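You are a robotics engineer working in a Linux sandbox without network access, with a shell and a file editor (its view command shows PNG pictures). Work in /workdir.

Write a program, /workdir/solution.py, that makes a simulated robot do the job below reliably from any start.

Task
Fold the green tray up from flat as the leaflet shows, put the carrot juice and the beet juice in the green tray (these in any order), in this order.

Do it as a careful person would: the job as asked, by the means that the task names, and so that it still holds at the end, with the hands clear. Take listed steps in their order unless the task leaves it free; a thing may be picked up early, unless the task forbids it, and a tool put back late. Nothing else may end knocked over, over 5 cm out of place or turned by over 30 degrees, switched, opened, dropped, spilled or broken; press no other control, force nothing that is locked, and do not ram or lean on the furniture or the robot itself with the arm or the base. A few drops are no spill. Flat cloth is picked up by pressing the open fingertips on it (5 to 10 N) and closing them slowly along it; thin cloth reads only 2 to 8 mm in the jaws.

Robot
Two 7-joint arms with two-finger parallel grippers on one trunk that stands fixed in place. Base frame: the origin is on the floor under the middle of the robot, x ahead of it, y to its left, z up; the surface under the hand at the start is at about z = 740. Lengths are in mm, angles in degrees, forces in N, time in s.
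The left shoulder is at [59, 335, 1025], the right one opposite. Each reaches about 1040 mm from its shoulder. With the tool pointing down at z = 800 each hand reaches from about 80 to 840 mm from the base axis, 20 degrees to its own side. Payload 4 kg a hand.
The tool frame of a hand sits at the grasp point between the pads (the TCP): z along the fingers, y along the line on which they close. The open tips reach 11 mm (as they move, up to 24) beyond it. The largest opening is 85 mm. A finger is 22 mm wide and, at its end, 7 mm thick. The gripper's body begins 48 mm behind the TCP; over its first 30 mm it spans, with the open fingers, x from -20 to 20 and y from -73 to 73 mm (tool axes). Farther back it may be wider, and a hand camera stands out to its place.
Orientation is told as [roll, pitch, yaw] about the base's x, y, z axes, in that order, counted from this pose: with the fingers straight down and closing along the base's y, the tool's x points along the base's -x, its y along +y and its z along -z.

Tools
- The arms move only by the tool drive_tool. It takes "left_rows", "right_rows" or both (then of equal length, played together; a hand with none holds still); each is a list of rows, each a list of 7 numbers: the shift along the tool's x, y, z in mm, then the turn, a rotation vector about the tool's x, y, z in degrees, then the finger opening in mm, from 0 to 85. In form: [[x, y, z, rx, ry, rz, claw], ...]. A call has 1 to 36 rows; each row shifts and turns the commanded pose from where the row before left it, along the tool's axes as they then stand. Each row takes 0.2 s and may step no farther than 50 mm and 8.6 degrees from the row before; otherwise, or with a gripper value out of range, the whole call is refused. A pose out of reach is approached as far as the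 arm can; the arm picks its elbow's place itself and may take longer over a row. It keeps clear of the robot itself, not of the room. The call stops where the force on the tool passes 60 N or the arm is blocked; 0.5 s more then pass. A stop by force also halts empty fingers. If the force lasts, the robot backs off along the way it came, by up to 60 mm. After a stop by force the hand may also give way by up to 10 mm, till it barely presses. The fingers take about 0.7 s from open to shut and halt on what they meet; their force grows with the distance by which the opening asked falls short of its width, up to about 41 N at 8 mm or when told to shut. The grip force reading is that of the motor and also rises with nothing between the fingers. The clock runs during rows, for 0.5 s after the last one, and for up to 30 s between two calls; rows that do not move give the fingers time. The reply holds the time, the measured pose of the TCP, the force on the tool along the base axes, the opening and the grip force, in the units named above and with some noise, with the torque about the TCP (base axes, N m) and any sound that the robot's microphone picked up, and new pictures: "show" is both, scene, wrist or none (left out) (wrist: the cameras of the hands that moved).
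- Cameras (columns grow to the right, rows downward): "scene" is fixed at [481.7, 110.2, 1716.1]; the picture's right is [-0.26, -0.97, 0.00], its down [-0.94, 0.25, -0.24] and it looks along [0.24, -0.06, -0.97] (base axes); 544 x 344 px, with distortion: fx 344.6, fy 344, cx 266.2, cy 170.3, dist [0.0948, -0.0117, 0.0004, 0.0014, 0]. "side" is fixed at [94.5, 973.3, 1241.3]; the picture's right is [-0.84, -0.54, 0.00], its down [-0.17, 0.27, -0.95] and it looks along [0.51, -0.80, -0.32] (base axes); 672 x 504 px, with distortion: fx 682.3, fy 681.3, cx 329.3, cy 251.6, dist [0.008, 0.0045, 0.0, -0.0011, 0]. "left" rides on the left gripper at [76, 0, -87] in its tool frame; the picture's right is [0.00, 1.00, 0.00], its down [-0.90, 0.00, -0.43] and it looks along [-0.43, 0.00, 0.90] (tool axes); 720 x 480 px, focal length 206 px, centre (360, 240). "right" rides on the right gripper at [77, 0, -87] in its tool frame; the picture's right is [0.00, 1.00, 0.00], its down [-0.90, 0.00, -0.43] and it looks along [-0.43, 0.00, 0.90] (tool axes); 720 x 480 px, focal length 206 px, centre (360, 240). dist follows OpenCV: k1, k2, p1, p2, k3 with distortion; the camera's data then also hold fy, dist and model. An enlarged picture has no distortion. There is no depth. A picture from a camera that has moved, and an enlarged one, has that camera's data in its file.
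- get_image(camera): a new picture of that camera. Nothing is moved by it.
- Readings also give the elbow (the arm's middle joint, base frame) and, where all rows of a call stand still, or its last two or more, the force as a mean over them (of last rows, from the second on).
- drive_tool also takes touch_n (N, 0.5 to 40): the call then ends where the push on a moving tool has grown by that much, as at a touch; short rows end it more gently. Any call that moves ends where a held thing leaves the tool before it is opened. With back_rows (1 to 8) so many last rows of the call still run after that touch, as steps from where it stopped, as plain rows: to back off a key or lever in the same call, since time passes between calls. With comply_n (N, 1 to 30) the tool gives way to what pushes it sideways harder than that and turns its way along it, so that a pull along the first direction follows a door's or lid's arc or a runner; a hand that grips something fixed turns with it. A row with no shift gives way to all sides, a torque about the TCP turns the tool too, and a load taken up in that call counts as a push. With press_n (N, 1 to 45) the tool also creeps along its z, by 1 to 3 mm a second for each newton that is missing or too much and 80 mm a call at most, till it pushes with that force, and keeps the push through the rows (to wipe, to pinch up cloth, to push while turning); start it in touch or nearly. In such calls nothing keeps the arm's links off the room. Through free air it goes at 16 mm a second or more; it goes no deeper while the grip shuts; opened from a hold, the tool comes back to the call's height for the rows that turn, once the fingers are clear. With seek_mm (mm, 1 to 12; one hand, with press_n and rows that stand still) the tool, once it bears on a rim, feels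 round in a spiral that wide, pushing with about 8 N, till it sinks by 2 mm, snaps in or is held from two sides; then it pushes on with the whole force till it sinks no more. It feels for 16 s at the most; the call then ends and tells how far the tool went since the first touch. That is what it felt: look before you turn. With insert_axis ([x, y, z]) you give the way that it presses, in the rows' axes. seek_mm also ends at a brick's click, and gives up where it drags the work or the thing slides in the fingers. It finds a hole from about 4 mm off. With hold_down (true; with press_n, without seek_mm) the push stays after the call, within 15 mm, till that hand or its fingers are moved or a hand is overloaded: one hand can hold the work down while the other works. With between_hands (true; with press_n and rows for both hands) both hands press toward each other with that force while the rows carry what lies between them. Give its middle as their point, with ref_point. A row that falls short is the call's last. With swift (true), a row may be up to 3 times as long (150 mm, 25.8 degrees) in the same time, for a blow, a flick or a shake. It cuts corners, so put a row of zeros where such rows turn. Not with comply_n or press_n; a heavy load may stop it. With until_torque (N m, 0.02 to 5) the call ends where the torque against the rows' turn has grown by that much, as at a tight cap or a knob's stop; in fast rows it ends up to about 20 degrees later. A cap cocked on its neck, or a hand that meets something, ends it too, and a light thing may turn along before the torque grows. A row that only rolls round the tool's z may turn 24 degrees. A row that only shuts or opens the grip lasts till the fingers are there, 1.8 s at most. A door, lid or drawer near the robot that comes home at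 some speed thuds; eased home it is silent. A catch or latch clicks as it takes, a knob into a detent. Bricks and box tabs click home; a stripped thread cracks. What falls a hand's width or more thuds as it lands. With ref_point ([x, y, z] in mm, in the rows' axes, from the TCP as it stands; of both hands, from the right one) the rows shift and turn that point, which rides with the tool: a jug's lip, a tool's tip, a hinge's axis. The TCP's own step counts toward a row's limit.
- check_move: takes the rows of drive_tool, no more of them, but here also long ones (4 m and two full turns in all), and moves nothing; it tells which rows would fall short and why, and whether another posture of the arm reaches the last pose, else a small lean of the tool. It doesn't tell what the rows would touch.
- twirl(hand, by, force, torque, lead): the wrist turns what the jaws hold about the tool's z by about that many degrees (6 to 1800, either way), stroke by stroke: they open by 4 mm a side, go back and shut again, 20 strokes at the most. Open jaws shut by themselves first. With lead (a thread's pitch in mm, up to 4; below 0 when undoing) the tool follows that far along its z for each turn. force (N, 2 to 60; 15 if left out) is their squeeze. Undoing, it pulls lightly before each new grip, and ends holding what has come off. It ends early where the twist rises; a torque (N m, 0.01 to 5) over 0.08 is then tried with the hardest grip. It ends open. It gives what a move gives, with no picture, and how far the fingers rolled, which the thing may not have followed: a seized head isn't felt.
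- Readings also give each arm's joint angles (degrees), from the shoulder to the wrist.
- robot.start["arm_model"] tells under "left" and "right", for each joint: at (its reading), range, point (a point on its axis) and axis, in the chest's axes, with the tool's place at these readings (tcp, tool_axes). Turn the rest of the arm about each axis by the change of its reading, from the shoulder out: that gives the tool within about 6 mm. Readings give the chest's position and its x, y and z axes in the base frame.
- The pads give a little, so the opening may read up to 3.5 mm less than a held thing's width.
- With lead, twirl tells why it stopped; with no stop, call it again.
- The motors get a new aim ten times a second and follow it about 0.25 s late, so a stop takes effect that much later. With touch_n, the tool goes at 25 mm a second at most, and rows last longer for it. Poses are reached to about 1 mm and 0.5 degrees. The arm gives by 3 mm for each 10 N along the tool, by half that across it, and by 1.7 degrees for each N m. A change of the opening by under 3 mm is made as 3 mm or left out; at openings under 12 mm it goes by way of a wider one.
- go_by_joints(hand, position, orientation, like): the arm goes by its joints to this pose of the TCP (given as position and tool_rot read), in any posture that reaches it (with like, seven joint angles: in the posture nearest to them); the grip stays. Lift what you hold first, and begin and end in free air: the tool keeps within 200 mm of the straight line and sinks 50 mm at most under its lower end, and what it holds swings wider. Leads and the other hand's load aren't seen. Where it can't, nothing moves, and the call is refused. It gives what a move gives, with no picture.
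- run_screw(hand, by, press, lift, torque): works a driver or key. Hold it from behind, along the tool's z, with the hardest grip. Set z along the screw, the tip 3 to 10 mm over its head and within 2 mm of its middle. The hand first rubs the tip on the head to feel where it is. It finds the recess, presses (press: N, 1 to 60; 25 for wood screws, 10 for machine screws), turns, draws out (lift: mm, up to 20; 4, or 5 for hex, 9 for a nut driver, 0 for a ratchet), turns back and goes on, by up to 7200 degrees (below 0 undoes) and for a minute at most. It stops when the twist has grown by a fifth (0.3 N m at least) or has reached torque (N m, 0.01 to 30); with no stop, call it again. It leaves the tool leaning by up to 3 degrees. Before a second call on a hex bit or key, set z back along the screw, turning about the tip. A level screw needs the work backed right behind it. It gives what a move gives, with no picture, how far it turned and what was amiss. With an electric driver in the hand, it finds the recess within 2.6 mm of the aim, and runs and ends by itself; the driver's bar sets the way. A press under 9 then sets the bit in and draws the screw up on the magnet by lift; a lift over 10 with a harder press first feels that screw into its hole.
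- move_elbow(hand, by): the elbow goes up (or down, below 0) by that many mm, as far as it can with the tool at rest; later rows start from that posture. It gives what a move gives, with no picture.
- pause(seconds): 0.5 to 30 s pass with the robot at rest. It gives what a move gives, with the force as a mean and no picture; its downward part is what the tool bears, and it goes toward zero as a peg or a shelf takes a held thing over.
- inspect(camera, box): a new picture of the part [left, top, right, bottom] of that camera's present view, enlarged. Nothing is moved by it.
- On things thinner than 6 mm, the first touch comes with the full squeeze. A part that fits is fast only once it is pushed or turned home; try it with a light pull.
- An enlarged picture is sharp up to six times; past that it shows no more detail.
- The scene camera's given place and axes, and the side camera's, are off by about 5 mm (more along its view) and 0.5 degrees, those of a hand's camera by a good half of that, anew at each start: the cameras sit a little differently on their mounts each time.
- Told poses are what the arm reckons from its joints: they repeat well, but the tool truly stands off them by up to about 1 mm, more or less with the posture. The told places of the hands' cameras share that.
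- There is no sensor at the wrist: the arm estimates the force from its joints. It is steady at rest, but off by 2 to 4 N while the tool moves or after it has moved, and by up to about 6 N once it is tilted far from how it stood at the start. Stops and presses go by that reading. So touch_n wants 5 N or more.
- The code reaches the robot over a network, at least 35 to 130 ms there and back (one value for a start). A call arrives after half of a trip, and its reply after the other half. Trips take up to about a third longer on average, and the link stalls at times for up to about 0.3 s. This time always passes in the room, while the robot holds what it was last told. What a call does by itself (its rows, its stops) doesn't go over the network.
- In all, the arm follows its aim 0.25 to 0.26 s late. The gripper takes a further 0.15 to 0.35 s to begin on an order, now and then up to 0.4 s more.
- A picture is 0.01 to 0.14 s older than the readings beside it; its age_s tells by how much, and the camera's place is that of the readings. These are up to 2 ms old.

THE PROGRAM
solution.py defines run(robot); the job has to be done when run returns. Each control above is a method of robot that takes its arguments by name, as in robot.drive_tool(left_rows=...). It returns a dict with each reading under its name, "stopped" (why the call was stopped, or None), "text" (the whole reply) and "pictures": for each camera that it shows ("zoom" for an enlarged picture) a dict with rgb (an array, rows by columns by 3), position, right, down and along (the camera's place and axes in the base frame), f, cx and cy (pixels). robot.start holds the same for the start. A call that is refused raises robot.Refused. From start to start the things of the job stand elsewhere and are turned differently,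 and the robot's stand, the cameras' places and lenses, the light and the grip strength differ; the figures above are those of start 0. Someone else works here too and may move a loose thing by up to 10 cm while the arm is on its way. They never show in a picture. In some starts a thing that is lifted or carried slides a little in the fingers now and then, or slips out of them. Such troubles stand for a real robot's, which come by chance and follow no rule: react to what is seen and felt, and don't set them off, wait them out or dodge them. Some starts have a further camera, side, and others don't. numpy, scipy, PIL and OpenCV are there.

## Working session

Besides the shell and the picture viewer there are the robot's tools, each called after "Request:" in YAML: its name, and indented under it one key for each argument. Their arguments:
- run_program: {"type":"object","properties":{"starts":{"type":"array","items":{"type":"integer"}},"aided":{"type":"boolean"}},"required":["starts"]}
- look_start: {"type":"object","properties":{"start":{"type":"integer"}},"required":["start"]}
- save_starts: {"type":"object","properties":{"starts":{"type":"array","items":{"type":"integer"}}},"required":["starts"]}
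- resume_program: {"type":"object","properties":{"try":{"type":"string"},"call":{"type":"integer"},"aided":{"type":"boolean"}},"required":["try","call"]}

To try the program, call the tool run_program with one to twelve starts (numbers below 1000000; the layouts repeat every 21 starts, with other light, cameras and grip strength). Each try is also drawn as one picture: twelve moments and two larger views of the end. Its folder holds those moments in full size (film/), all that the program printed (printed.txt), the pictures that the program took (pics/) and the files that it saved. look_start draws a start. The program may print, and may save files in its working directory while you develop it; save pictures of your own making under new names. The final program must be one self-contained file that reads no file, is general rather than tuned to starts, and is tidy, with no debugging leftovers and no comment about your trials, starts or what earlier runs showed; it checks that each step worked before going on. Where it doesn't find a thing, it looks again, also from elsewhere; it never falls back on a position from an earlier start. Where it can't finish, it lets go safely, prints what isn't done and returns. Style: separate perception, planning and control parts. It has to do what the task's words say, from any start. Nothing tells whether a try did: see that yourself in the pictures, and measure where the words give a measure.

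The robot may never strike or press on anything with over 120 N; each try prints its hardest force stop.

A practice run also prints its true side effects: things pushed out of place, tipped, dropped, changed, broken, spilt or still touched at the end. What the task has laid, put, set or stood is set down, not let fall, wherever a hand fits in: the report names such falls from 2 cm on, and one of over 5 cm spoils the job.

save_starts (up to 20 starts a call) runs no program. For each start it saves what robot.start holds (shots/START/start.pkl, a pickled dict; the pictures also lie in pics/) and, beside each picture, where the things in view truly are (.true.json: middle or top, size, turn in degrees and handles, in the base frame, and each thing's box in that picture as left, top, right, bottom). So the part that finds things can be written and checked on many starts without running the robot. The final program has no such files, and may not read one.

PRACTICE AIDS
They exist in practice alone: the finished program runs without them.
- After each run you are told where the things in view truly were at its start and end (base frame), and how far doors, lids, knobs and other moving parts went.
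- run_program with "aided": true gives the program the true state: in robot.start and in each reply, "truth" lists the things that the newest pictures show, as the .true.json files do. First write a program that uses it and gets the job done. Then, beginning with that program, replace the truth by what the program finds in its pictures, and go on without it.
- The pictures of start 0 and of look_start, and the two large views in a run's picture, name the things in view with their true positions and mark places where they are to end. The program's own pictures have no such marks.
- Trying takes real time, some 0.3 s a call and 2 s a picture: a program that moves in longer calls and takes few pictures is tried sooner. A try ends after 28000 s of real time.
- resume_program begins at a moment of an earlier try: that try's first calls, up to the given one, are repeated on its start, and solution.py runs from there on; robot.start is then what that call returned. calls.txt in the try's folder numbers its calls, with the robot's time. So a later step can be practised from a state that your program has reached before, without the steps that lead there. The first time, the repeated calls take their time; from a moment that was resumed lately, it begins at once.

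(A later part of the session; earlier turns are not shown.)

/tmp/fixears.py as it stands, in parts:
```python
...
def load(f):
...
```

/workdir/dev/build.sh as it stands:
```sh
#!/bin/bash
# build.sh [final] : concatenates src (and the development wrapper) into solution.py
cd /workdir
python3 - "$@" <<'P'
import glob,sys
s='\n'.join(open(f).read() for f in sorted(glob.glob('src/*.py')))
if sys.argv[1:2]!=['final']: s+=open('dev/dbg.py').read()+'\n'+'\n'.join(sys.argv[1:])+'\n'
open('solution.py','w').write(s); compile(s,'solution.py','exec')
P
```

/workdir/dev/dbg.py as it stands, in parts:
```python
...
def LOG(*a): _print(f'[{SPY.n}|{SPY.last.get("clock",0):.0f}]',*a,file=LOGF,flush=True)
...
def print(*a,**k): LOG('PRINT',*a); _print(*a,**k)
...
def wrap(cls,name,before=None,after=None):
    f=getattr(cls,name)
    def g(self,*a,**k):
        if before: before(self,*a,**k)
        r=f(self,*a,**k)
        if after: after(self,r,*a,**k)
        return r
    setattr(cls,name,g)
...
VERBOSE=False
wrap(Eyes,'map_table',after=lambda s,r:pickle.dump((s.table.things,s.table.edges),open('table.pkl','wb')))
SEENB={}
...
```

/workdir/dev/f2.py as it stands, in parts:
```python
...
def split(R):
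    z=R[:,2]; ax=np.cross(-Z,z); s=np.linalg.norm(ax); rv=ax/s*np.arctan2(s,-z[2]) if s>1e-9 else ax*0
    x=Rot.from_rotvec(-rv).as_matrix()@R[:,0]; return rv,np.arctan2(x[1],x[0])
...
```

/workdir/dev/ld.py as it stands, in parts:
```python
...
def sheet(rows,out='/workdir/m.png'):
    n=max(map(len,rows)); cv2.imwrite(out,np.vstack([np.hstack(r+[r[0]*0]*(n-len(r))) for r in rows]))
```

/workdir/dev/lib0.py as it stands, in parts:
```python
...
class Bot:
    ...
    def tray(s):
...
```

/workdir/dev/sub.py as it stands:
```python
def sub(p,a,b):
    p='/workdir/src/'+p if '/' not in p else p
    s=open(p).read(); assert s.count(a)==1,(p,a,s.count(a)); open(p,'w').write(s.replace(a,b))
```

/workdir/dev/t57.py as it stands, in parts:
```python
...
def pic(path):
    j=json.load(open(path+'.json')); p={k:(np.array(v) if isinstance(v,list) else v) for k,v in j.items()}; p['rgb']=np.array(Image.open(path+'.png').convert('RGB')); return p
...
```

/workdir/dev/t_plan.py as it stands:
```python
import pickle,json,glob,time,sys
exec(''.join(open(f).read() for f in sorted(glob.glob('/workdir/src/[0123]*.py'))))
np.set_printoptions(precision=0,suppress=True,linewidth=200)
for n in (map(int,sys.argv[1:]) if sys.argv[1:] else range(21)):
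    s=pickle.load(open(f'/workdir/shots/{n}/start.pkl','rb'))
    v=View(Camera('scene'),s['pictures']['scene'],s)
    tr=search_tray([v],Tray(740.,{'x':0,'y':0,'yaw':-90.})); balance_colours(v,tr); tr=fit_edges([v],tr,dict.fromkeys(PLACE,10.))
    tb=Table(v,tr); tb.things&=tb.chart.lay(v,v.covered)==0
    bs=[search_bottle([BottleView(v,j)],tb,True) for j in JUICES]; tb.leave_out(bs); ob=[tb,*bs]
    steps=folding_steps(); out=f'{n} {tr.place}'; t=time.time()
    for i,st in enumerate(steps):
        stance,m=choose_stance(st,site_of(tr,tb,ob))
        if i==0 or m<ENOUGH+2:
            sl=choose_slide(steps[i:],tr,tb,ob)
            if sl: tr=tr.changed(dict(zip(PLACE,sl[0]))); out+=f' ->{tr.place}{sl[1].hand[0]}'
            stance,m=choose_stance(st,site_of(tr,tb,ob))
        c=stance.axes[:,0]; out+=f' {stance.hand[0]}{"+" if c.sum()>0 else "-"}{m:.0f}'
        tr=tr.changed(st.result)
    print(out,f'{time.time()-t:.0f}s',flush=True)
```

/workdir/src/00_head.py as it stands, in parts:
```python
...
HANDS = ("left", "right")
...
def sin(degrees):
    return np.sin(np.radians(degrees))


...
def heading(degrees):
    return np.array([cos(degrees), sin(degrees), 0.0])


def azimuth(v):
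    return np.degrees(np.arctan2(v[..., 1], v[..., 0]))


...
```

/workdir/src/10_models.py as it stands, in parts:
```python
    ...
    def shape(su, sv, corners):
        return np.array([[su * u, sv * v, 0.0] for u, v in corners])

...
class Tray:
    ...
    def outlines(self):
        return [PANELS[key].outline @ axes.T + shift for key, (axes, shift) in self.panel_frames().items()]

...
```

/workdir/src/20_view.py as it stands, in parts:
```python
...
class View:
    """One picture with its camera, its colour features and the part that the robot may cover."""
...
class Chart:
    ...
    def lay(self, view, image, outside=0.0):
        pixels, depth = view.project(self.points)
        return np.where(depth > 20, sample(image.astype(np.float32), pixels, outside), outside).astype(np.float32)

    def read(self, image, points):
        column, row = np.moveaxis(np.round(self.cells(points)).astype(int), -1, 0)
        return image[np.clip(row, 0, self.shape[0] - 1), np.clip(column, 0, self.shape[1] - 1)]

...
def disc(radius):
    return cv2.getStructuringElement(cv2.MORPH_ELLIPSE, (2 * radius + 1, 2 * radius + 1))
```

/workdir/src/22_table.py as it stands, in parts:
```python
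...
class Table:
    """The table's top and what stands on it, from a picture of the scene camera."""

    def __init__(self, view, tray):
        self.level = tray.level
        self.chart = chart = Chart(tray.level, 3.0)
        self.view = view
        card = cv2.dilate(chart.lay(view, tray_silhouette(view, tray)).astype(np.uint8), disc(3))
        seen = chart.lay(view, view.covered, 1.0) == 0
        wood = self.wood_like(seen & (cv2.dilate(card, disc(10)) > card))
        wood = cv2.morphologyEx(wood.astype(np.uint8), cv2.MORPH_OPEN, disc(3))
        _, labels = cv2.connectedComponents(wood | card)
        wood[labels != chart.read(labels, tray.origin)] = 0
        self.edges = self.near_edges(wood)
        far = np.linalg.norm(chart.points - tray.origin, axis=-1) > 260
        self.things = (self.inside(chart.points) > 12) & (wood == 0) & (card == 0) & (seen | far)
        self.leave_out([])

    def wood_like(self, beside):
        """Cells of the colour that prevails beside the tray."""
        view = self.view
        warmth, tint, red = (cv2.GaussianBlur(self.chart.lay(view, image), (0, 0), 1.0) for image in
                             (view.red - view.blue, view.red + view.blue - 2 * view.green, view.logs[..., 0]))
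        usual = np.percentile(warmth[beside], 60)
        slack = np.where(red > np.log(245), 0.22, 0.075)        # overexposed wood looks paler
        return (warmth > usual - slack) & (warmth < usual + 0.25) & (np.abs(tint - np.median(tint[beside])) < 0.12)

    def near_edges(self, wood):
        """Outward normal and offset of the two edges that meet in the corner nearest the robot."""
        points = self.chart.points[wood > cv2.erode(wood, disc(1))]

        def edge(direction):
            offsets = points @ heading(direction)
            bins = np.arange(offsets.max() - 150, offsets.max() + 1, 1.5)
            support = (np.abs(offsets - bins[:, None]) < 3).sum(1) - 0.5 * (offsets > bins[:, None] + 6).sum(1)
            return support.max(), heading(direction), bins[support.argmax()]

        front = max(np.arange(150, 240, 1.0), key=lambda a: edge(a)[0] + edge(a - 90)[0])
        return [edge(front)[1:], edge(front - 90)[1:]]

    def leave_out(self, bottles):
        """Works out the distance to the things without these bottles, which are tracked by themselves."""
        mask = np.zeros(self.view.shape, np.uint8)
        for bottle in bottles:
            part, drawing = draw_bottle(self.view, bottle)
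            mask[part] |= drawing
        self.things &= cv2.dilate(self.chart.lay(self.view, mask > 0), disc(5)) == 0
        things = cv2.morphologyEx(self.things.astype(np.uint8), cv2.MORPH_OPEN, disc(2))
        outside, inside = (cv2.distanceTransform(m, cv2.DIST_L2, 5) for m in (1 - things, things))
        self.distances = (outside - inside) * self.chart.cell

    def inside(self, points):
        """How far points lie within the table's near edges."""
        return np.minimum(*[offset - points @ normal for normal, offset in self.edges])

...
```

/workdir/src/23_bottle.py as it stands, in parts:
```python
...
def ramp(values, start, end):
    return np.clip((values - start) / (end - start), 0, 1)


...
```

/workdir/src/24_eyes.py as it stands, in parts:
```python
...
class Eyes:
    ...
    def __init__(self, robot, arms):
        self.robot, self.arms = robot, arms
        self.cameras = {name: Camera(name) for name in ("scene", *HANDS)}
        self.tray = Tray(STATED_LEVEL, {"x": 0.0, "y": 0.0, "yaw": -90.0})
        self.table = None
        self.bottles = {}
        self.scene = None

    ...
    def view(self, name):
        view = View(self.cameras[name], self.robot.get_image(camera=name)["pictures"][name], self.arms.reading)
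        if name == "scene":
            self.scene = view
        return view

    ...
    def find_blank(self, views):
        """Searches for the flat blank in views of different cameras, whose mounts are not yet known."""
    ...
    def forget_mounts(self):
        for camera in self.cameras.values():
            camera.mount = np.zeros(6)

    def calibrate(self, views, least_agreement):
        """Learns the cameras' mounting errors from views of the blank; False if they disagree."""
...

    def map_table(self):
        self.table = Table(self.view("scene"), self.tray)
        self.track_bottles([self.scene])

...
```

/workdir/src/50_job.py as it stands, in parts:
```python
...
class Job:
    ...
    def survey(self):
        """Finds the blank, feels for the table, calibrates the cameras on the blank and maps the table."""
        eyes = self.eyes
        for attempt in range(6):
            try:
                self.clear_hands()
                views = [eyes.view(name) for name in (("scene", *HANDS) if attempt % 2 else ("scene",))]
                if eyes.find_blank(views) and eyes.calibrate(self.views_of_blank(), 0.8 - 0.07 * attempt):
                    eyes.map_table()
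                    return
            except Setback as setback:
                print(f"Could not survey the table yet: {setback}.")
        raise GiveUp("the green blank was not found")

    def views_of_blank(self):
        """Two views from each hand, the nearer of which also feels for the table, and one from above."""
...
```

View /workdir/m.png

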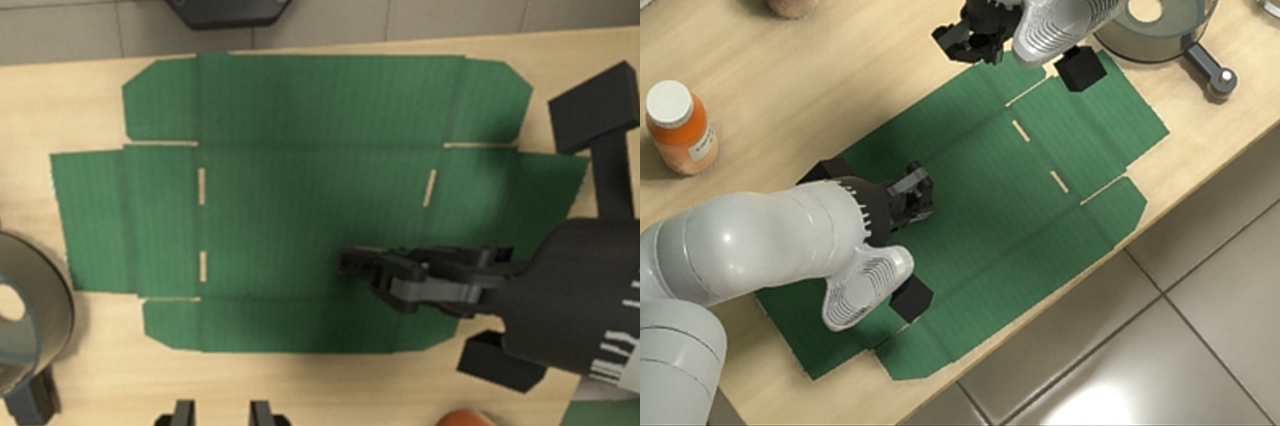

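```bash
cd /workdir; ls runs/037_start45/pics | grep png | head -16; cat > dev/tm.py <<'P'
exec(open('/workdir/dev/t57.py').read().split("e=Eyes")[0])
import os
def table_of(run):
    f=glob.glob(f'runs/{run}/look_*_cal.pkl')[-1]; d,e,views=load(f); e.forget_mounts(); e.calibrate(views,0.5)
    n=sorted(glob.glob(f'runs/{run}/pics/*_zoom*.json')+glob.glob(f'runs/{run}/pics/*_inspect*.json'))[0]; k=int(os.path.basename(n)[:3])
    s=[p for p in sorted(glob.glob(f'runs/{run}/pics/*_scene.json')) if int(os.path.basename(p)[:3])>k][0]
    v=View(e.cameras['scene'],pic(s[:-5]),views[-1].picture and d['views'][-1][4])
    return e,v,views
def show(e,v,T,w=420):
    ch=T.chart; im=np.dstack([ch.lay(v,v.picture['rgb'][...,i]) for i in (2,1,0)]).astype(np.uint8)
    ins=T.inside(ch.points); im[np.abs(ins)<2]=(0,0,255); im[T.things]=im[T.things]//2+np.array([100,0,0],np.uint8)
    im=im[::-1,::-1]; return cv2.resize(im,(w,w*im.shape[0]//im.shape[1]),interpolation=cv2.INTER_AREA)
if __name__=='__main__':
    r=[]
    for run in sys.argv[1:]:
        e,v,views=table_of(run); T=Table(v,e.tray); print(run,[(round(float(azimuth(n))),round(float(o))) for n,o in T.edges]); r.append(show(e,v,T,700 if len(sys.argv)<4 else 380))
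    sheet([r[i:i+4] for i in range(0,len(r),4)])
P
python3 dev/tm.py 037_start45
```

```text
000_left.png
000_right.png
000_scene.png
000_side.png
005_scene.png
009_right.png
013_right.png
020_left.png
024_left.png
032_zoom.png
033_scene.png
038_zoom.png
039_left.png
048_zoom.png
049_left.png
052_zoom.png
037_start45 [(179, -441), (89, 382)]
```

View /workdir/m.png

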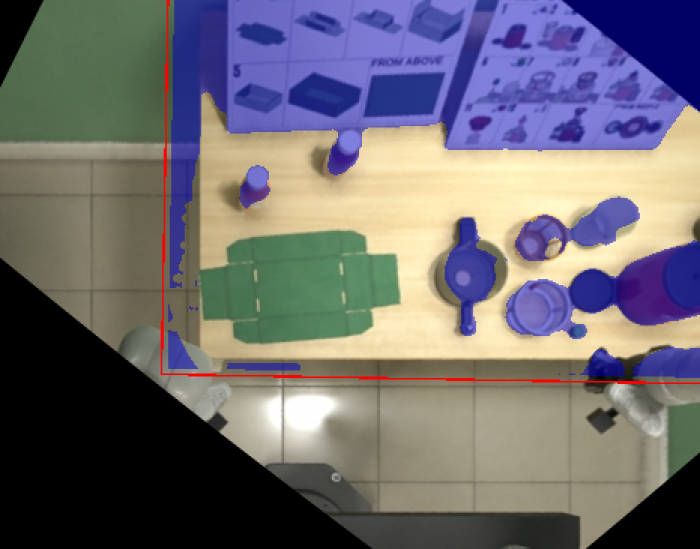

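```bash
cd /workdir; python3 - <<'P'
exec(open('/workdir/dev/sub.py').read())
s=open('src/22_table.py').read()
a=s.index('    def near_edges'); b=s.index('    def leave_out')
s=s[:a]+'''    def colour_steps(self, view, region):
        """The cells of a region at which a view's colour changes abruptly, and the direction of that change."""
        colour = np.dstack([cv2.medianBlur(self.chart.lay(view, channel), 5) for channel in np.moveaxis(view.logs, -1, 0)])
        colour[..., 2] = 2 * (colour[..., 0] - colour[..., 2])
        slopes = np.stack(np.gradient(cv2.GaussianBlur(colour, (0, 0), 1.0), axis=(0, 1)), -1)
        sizes = np.linalg.norm(slopes, axis=-1)
        size = sizes.max(-1)
        seen = cv2.dilate(self.chart.lay(view, view.covered, 1.0), disc(4)) == 0
        steep = region & seen & (size > 0.025) & (size > 0.7 * cv2.dilate(size, disc(2)))
        return self.chart.points[steep], azimuth(slopes[steep][np.arange(steep.sum()), sizes[steep].argmax(-1)])

    def near_edges(self, views, region, tray):
        """Outward normal and offset of the two edges that meet in the corner nearest the robot.

        They are the straight colour steps that all views agree on; what lies on the floor shifts from view to view.
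        """
        points, directions = map(np.concatenate, zip(*[self.colour_steps(view, region) for view in views]))

        def edge(direction):
            offsets = points[np.abs(sin(directions - direction)) < 0.2] @ heading(direction)
            bins = (tray.outlines()[0] @ heading(direction)).max() + np.arange(0, 600)
            support = (1 - np.abs(offsets - bins[:, None]) / 5).clip(0).sum(1)
            return support.max(), heading(direction), bins[support.argmax()]

        front = max(np.arange(150, 240, 0.5), key=lambda a: edge(a)[0] + edge(a - 90)[0])
        return [edge(front)[1:], edge(front - 90)[1:]]

'''+s[b:]
open('src/22_table.py','w').write(s)
sub('22_table.py','def __init__(self, view, tray):','def __init__(self, view, hand_views, tray):')
sub('22_table.py','self.edges = self.near_edges(wood)','self.edges = self.near_edges([view, *hand_views], cv2.dilate(wood, disc(4)) > card, tray)')
sub('22_table.py','''"""The table's top and what stands on it, from a picture of the scene camera."""''','''"""The table's top and what stands on it, from a view of the scene camera and some of the hands."""''')
sub('24_eyes.py','''    def map_table(self):
        self.table = Table(self.view("scene"), self.tray)''','''    def map_table(self, views):
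        self.table = Table(self.view("scene"), [view for view in views if view.camera.name in HANDS], self.tray)''')
sub('50_job.py','''                views = [eyes.view(name) for name in (("scene", *HANDS) if attempt % 2 else ("scene",))]
                if eyes.find_blank(views) and eyes.calibrate(self.views_of_blank(), 0.8 - 0.07 * attempt):
                    eyes.map_table()
                    return
''','''                if eyes.find_blank([eyes.view(name) for name in (("scene", *HANDS) if attempt % 2 else ("scene",))]):
                    views = self.views_of_blank()
                    if eyes.calibrate(views, 0.8 - 0.07 * attempt):
                        eyes.map_table(views)
                        return
''')
sub('/workdir/dev/dbg.py',"wrap(Eyes,'map_table',after=lambda s,r:pickle.dump((s.table.things,s.table.edges),open('table.pkl','wb')))","wrap(Eyes,'map_table',after=lambda s,r,v:(pickle.dump((s.table.things,s.table.edges),open('table.pkl','wb')),LOG('edges',[(round(float(azimuth(n))),round(float(o))) for n,o in s.table.edges])))")
sub('/workdir/dev/dbg.py',"Table(v,e.tray)","Table(v,[],e.tray)")
sub('/workdir/dev/tm.py',"T=Table(v,e.tray); print(run,","t0=time.time(); T=Table(v,views[:4],e.tray); T1=Table(v,[],e.tray); old=pickle.load(open(f'runs/{run}/table.pkl','rb'))[1]; print(run,round(time.time()-t0,1),*[[(round(float(azimuth(n))),round(float(o-n@e.tray.origin))) for n,o in E] for E in (T.edges,T1.edges,old)]) or 0 and print(run,")
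P
grep -n "Table(" dev/*.py | cut -c1-120; python3 dev/tm.py $(cd runs; ls -d 035_* 037_* | grep -v start57)
```

```text
dev/dbg.py:102:    v=e.view('scene'); e.table=Table(v,[],e.tray); e.table.things&=e.table.chart.lay(v,v.covered)==0; e.t
dev/t_bot.py:8:    tb=Table(v,tr); out=[]
dev/t_plan.py:8:    tb=Table(v,tr); tb.things&=tb.chart.lay(v,v.covered)==0
dev/t_scene.py:9:    tb=Table(v,tr); g=T['green tray']; e=tr.place[:2]-g['centre'][:2]
dev/tm.py:16:        e,v,views=table_of(run); t0=time.time(); T=Table(v,views[:4],e.tray); T1=Table(v,[],e.tray); old=pi
035_start21 3.2 [(180, 149), (90, 257)] [(180, 151), (90, 257)] [(179, 155), (89, 259)]
035_start25 2.4 [(-135, 175), (135, 130)] [(-135, 177), (135, 130)] [(-136, 177), (134, 132)]
035_start30 1.8 [(180, 114), (90, 234)] [(180, 115), (90, 234)] [(180, 112), (90, 229)]
035_start33 2.6 [(-135, 174), (135, 280)] [(-135, 173), (135, 280)] [(-136, 179), (134, 591)]
035_start37 3.1 [(-135, 197), (135, 244)] [(-135, 197), (135, 244)] [(-135, 191), (135, 245)]
035_start40 2.8 [(180, 112), (90, 269)] [(180, 112), (90, 269)] [(180, 114), (90, 268)]
037_start43 2.4 [(180, 194), (90, 199)] [(180, 194), (90, 199)] [(180, 192), (90, 201)]
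037_start45 3.7 [(180, 144), (90, 200)] [(180, 144), (90, 198)] [(179, 179), (89, 272)]
037_start46 2.9 [(-135, 175), (135, 131)] [(-135, 175), (135, 130)] [(-135, 173), (135, 132)]
037_start47 3.2 [(180, 156), (90, 133)] [(180, 156), (90, 133)] [(180, 158), (90, 132)]
037_start48 4.3 [(180, 168), (90, 140)] [(180, 167), (90, 140)] [(180, 169), (90, 142)]
037_start49 3.6 [(-135, 191), (135, 279)] [(-135, 191), (135, 279)] [(-135, 189), (135, 282)]
037_start52 2.9 [(180, 129), (90, 247)] [(180, 131), (90, 247)] [(180, 136), (90, 249)]
037_start53 2.1 [(180, 191), (90, 160)] [(180, 191), (90, 158)] [(180, 190), (90, 159)]
037_start55 2.6 [(180, 147), (90, 217)] [(180, 147), (90, 217)] [(180, 145), (90, 227)]
037_start56 2.7 [(180, 167), (90, 262)] [(180, 169), (90, 262)] [(179, 162), (89, 263)]
037_start59 3.3 [(-135, 231), (135, 174)] [(-135, 231), (135, 174)] [(-135, 226), (135, 173)]
```

View /workdir/m.png

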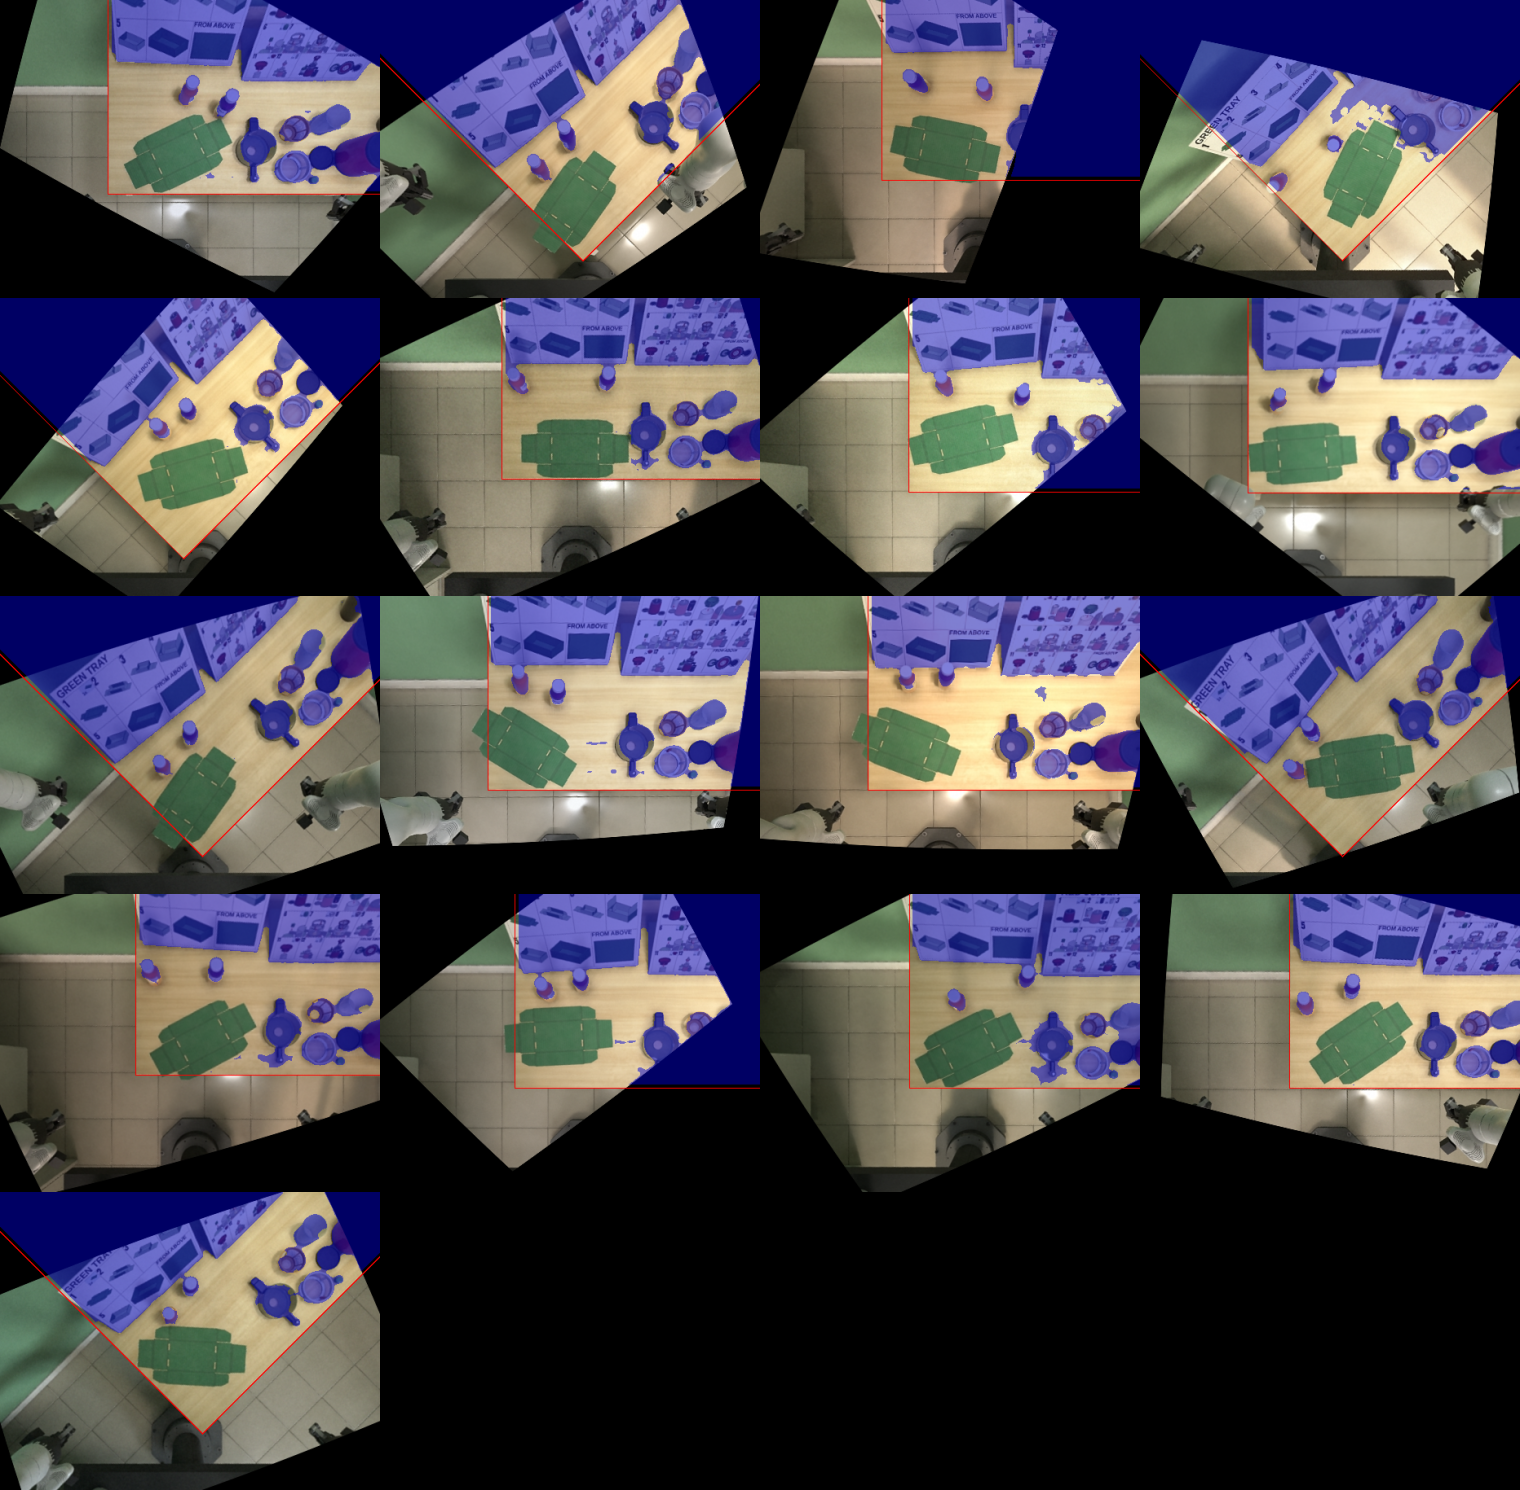

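```bash
cd /workdir; cat > dev/tw.py <<'P'
src=open('/workdir/dev/tm.py').read().split("if __name__")[0]; exec(src)
rows=[]
for run in sys.argv[1:]:
    e,v,views=table_of(run); T=Table(v,views[:4],e.tray); ch=T.chart
    w,t,r=(cv2.GaussianBlur(ch.lay(v,im),(0,0),1.) for im in (v.red-v.blue,v.red+v.blue-2*v.green,v.logs[...,0]))
    f=lambda a,lo,hi:cv2.resize(cv2.applyColorMap((ramp(a,lo,hi)*255).astype(np.uint8),cv2.COLORMAP_JET)[::-1,::-1],(400,314))
    im=np.dstack([ch.lay(v,v.picture['rgb'][...,i]) for i in (2,1,0)]).astype(np.uint8)[::-1,::-1]
    rows.append([cv2.resize(im,(400,314)),cv2.resize(show(e,v,T,400),(400,314)),f(w,0,.8),f(t,-.4,.2)])
sheet(rows)
P
python3 dev/tw.py 035_start33 037_start55 037_start43
```

```text
(no output)
```

View /workdir/m.png

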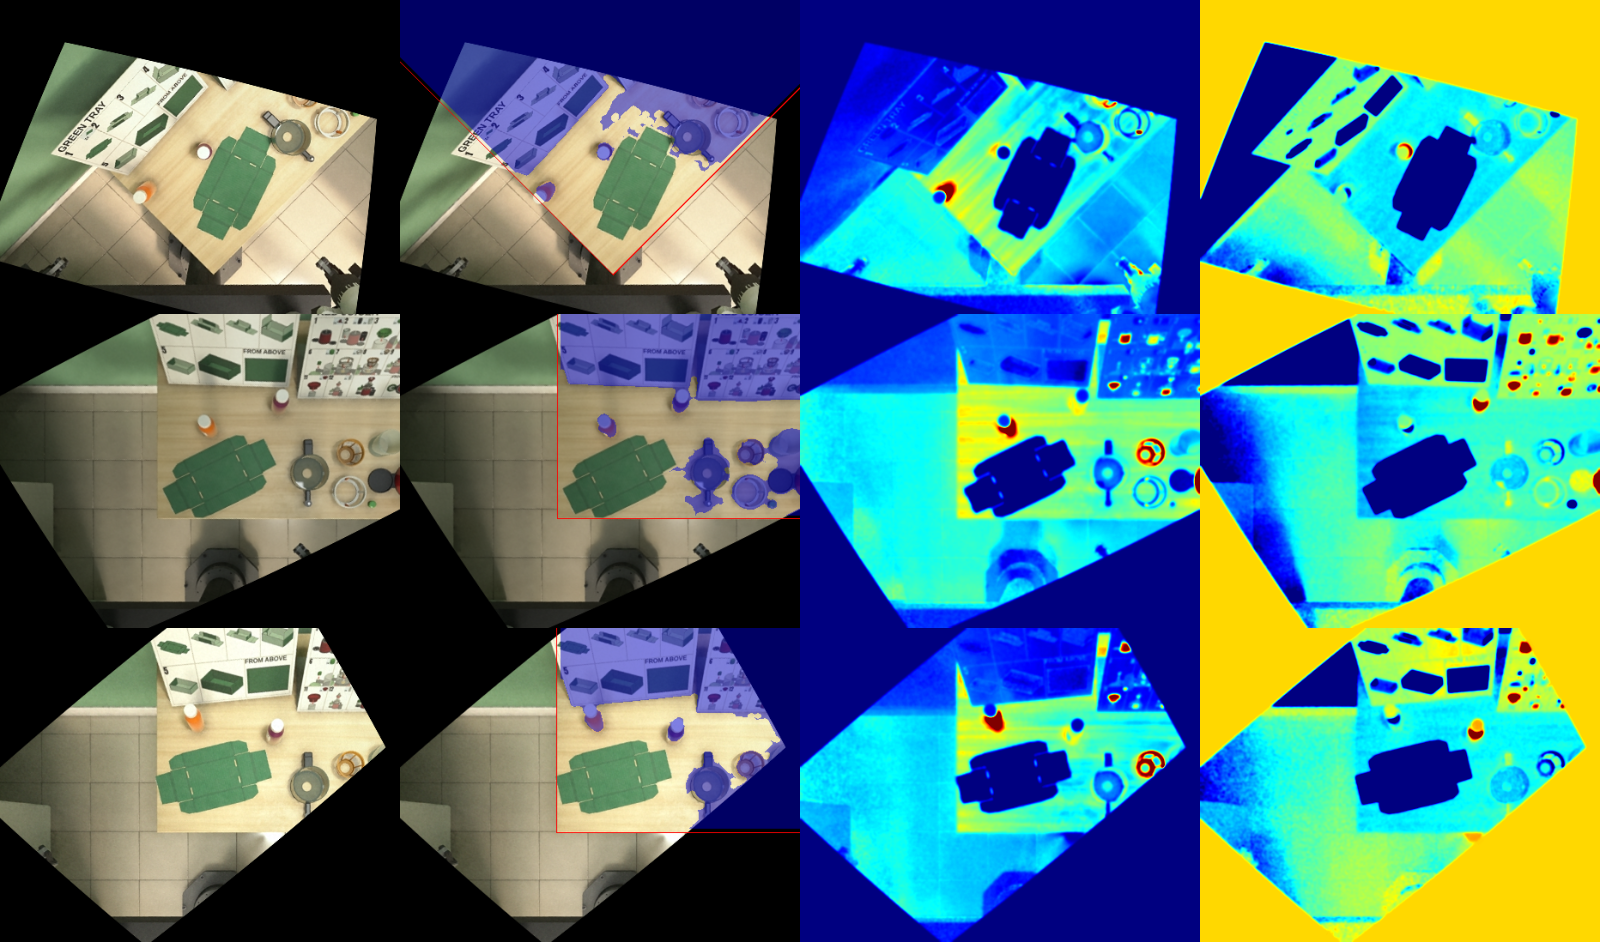

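```bash
cd /workdir; python3 - <<'P'
exec(open('/workdir/dev/sub.py').read())
sub('22_table.py','''        slack = np.where(red > np.log(245), 0.22, 0.075)        # overexposed wood looks paler
''','''        bright = red > np.median(red[beside]) - 0.1
        slack = np.select([red > np.log(245), bright], [0.22, 0.16], 0.075)     # glare makes wood look paler
''')
P
sed -i 's/Table(v,tr)/Table(v,[],tr)/' dev/t_bot.py dev/t_plan.py dev/t_scene.py
python3 dev/tm.py $(cd runs; ls -d 035_* 037_* | grep -v start57 | head -16) | awk '{print $1,$3,$4,$5,$6}' | tr '\n' ' '
```

```text
035_start21 [(180, 149), (90, 257)] 035_start25 [(-135, 175), (135, 130)] 035_start30 [(180, 114), (90, 234)] 035_start33 [(-135, 174), (135, 280)] 035_start37 [(-135, 197), (135, 244)] 035_start40 [(180, 112), (90, 269)] 037_start43 [(180, 194), (90, 199)] 037_start45 [(180, 144), (90, 200)] 037_start46 [(-135, 175), (135, 131)] 037_start47 [(180, 156), (90, 133)] 037_start48 [(180, 168), (90, 140)] 037_start49 [(-135, 191), (135, 279)] 037_start52 [(180, 129), (90, 247)] 037_start53 [(180, 191), (90, 160)] 037_start55 [(180, 147), (90, 217)] 037_start56 [(180, 167), (90, 262)] 
```

View /workdir/m.png

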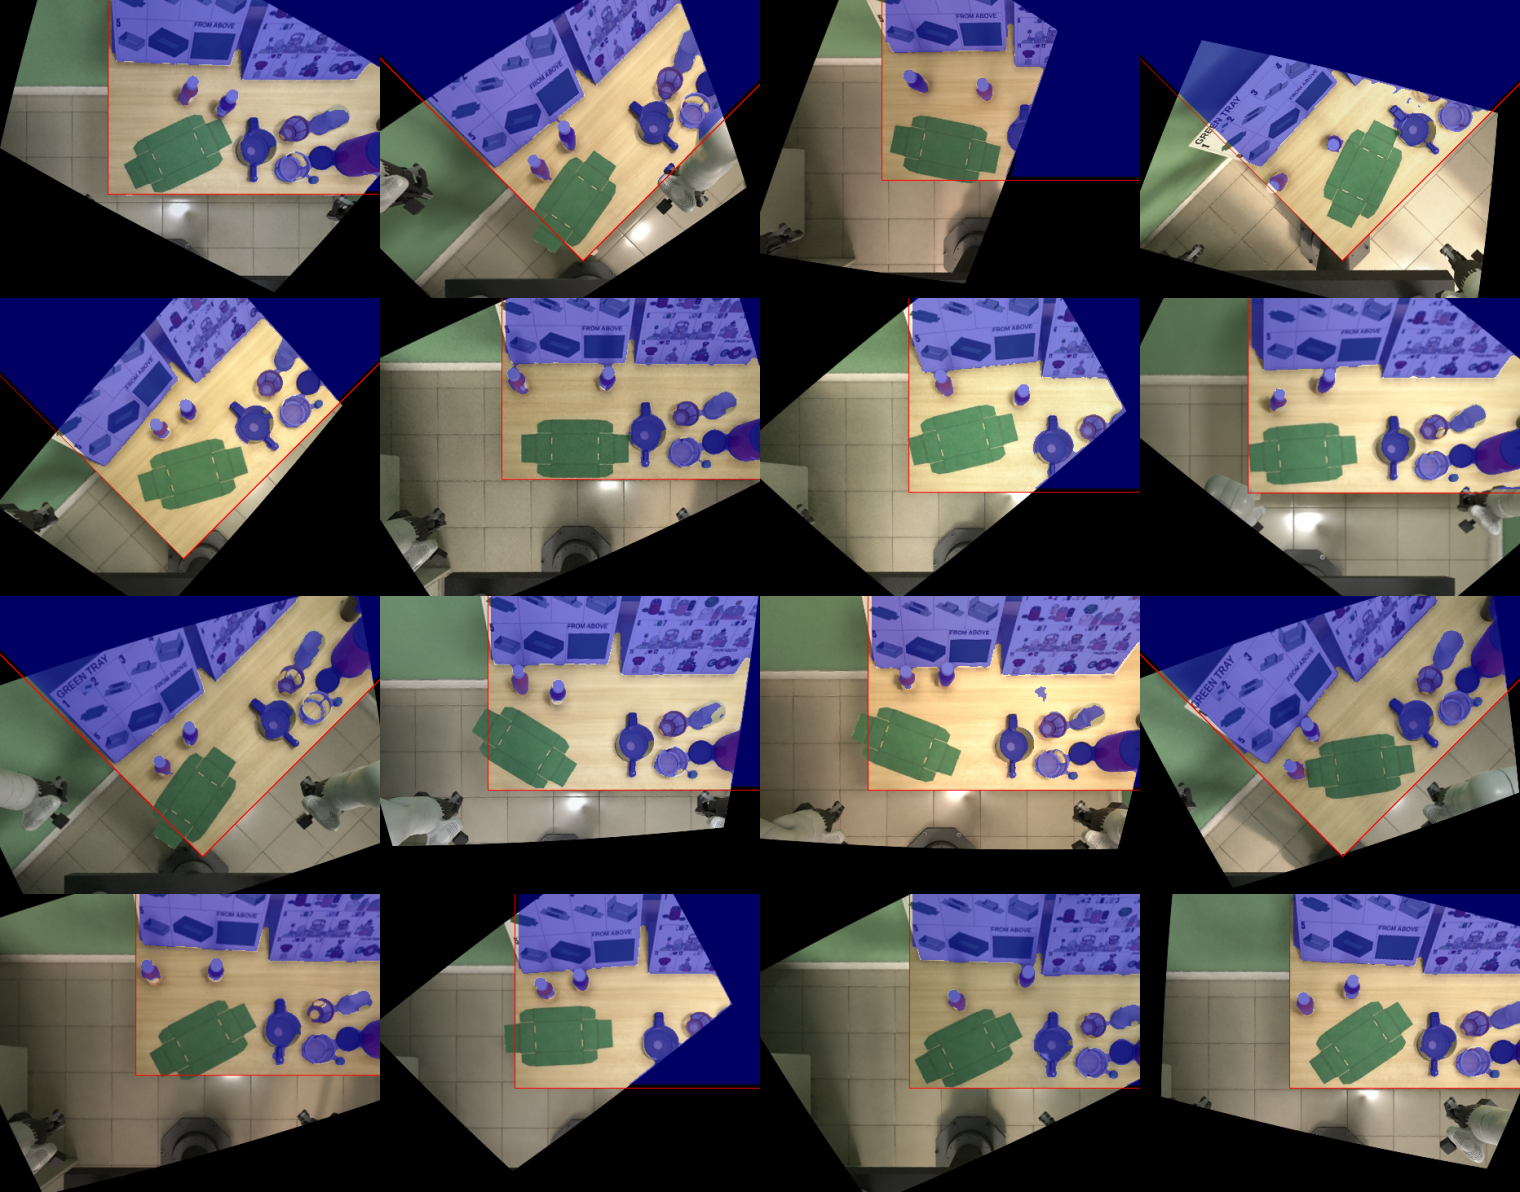

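```bash
cd /workdir; dev/build.sh "RESUME=('037_start45/look_061_tray.pkl',0)" "TRACE=('near wall',)" "STOP_AFTER=1" "FINE=3"
```

```text
(no output)
```

Request:
resume_program:
  try: "037_start45"
  call: 59
  aided: true

```text
start 45: the program ran to its end; ended at 150 s after 69 calls; force stops 0; side effects: gift is still touched; picture: runs/038_start45/film.png
truly, at the start (base frame, mm): green tray middle [623.0, 99.0, 741.0], turned 95.0 degrees; carrot juice middle [794.0, 194.0, 806.0], turned -31.0 degrees; green tray inside top [619.0, 99.0, 742.0], turned 95.0 degrees; beet juice middle [860.0, 27.0, 806.0], turned 107.0 degrees; green tray right inner wall middle [608.0, 272.0, 741.0], turned to -0.0 degrees (shut 90.0, open 0.0); juicing bowl middle [640.0, -229.0, 776.0], turned 0.0 degrees; green tray right wall top middle [611.0, 244.0, 741.0], turned to -0.0 degrees (shut 90.0, open 0.0); green tray right back ear middle [533.0, 205.0, 741.0], turned to -0.0 degrees (shut 90.0, open 0.0); green tray right outer wall middle [613.0, 216.0, 741.0], turned to 0.0 degrees (shut 90.0, open 0.0); wiper cage middle [575.0, -363.0, 765.0], turned -90.0 degrees; green tray left inner wall middle [637.0, -73.0, 741.0], turned to -0.0 degrees (shut 90.0, open 0.0); green tray left back ear middle [552.0, -20.0, 741.0], turned to 0.0 degrees (shut 90.0, open 0.0); green tray left wall top middle [635.0, -46.0, 741.0], turned to -0.0 degrees (shut 90.0, open 0.0); green tray right front ear middle [694.0, 218.0, 741.0], turned to -0.0 degrees (shut 90.0, open 0.0); green tray left outer wall middle [633.0, -17.0, 741.0], turned to 0.0 degrees (shut 90.0, open 0.0); cone strainer middle [706.0, -362.0, 768.0], turned -90.0 degrees
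truly, at the end (base frame, mm): green tray middle [594.0, 31.0, 741.0], turned 87.0 degrees; carrot juice middle [794.0, 194.0, 806.0], turned -31.0 degrees; green tray inside top [590.0, 31.0, 742.0], turned 87.0 degrees; beet juice middle [860.0, 27.0, 806.0], turned 107.0 degrees; green tray front wall middle [676.0, 26.0, 741.0], turned to 0.0 degrees (shut 90.0, open 0.0); green tray right outer wall middle [600.0, 148.0, 741.0], turned to 0.0 degrees (shut 90.0, open 0.0); green tray right front ear middle [680.0, 139.0, 741.0], turned to 0.0 degrees (shut 90.0, open 0.0); green tray right wall top middle [601.0, 176.0, 741.0], turned to -0.0 degrees (shut 90.0, open 0.0); green tray back wall middle [512.0, 35.0, 741.0], turned to 0.0 degrees (shut 90.0, open 0.0); green tray right back ear middle [519.0, 148.0, 741.0], turned to 0.0 degrees (shut 90.0, open 0.0); green tray right inner wall middle [603.0, 204.0, 741.0], turned to -0.0 degrees (shut 90.0, open 0.0); green tray left outer wall middle [588.0, -86.0, 741.0], turned to 0.0 degrees (shut 90.0, open 0.0); green tray left front ear middle [668.0, -86.0, 741.0], turned to 0.0 degrees (shut 90.0, open 0.0); green tray left back ear middle [507.0, -78.0, 741.0], turned to 0.0 degrees (shut 90.0, open 0.0); green tray left wall top middle [586.0, -114.0, 741.0], turned to -0.0 degrees (shut 90.0, open 0.0); green tray left inner wall middle [585.0, -142.0, 741.0], turned to -0.0 degrees (shut 90.0, open 0.0)
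truly, parts that move: green tray right inner wall turns from 90 (shut) to 0 (open) degrees: -0 at the start, -0 to -0 on the way, -0 at the end; green tray right wall top turns from 90 (shut) to 0 (open) degrees: -0 at the start, -0 to -0 on the way, -0 at the end; green tray right back ear turns from 90 (shut) to 0 (open) degrees: -0 at the start, -0 to -0 on the way, 0 at the end; green tray right outer wall turns from 90 (shut) to 0 (open) degrees: 0 at the start, 0 to 0.1 on the way, 0 at the end; green tray left inner wall turns from 90 (shut) to 0 (open) degrees: -0 at the start, -0 to -0 on the way, -0 at the end; green tray left back ear turns from 90 (shut) to 0 (open) degrees: 0 at the start, 0 to 0 on the way, 0 at the end; green tray left wall top turns from 90 (shut) to 0 (open) degrees: -0 at the start, -0 to -0 on the way, -0 at the end; green tray right front ear turns from 90 (shut) to 0 (open) degrees: -0 at the start, -0 to -0 on the way, 0 at the end
```

```bash
cd /workdir; head -26 runs/038_start45/log.txt | cut -c1-150
```

```text
[3|106]  bottle carrot True [792.2 192.  806.2]  like 0.87 [-1.8 -2. ] 0
[3|106]  bottle beet True [857.1  26.4 806.2]  like 0.80 [-2.9 -0.6] 0
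[3|106] raise the near wall r [ 0 -1]  m6
[8|112]     [  24 -124    1] op20 g0 F [ 1 -1  0] 
[10|114]     [  25 -123   -2] op20 g0 F [ 1 -4  2] 
[12|115]     [  24 -123   -2] op20 g0 F [  4 -13   6] 
[14|116]     [  25 -123   -2] op20 g0 F [  1 -11  -4] 
[16|117]     [  24 -122    5] op20 g0 F [-1 -1  0] 
[18|118]     [  24 -124    0] op20 g0 F [ 0 -1  3] 
[20|120]     [  25 -124   -2] op20 g0 F [-1 -3  0] 
[22|121]     [  25 -123   -2] op20 g0 F [  2 -12   4] 
[24|122]     [  25 -123   -2] op20 g0 F [ 0 -9 -4] 
[26|123]     [  25 -113   12] op20 g0 F [ 0 -1  0] 
[28|125]     [  24 -110   21] op20 g0 F [ 0 -2  0] 
[30|125]     [  24 -109   23] op20 g0 F [ 0 -1  0] 
[32|127]     [  25 -100   33] op20 g0 F [ 1 -1  0] 
[34|128]     [ 24 -90  38] op20 g0 F [-1 -2  1] 
[36|129]     [ 25 -79  38] op20 g0 F [ 1 -1 -1] 
[38|130]     [ 24 -67  36] op20 g0 F [ 1 -1  1] 
[40|132]     [ 24 -53  39] op20 g0 F [ 0 -1  2] 
[42|133]     [ 25 -35  27] op20 g0 F [-1 -2  1] 
[44|134]     [ 24 -26   9] op20 g0 F [ 0 -1  2] 
[46|135]     [ 24 -26   1] op20 g0 F [ 3 -4  8] 
[48|136]     [ 25 -31  21] op20 g0 F [1 0 0] 
[50|138]     [ 25 -40  33] op20 g0 F [-1 -1  1] 
[52|139]     [ 25 -46  37] op20 g0 F [-1  0  1] 
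```

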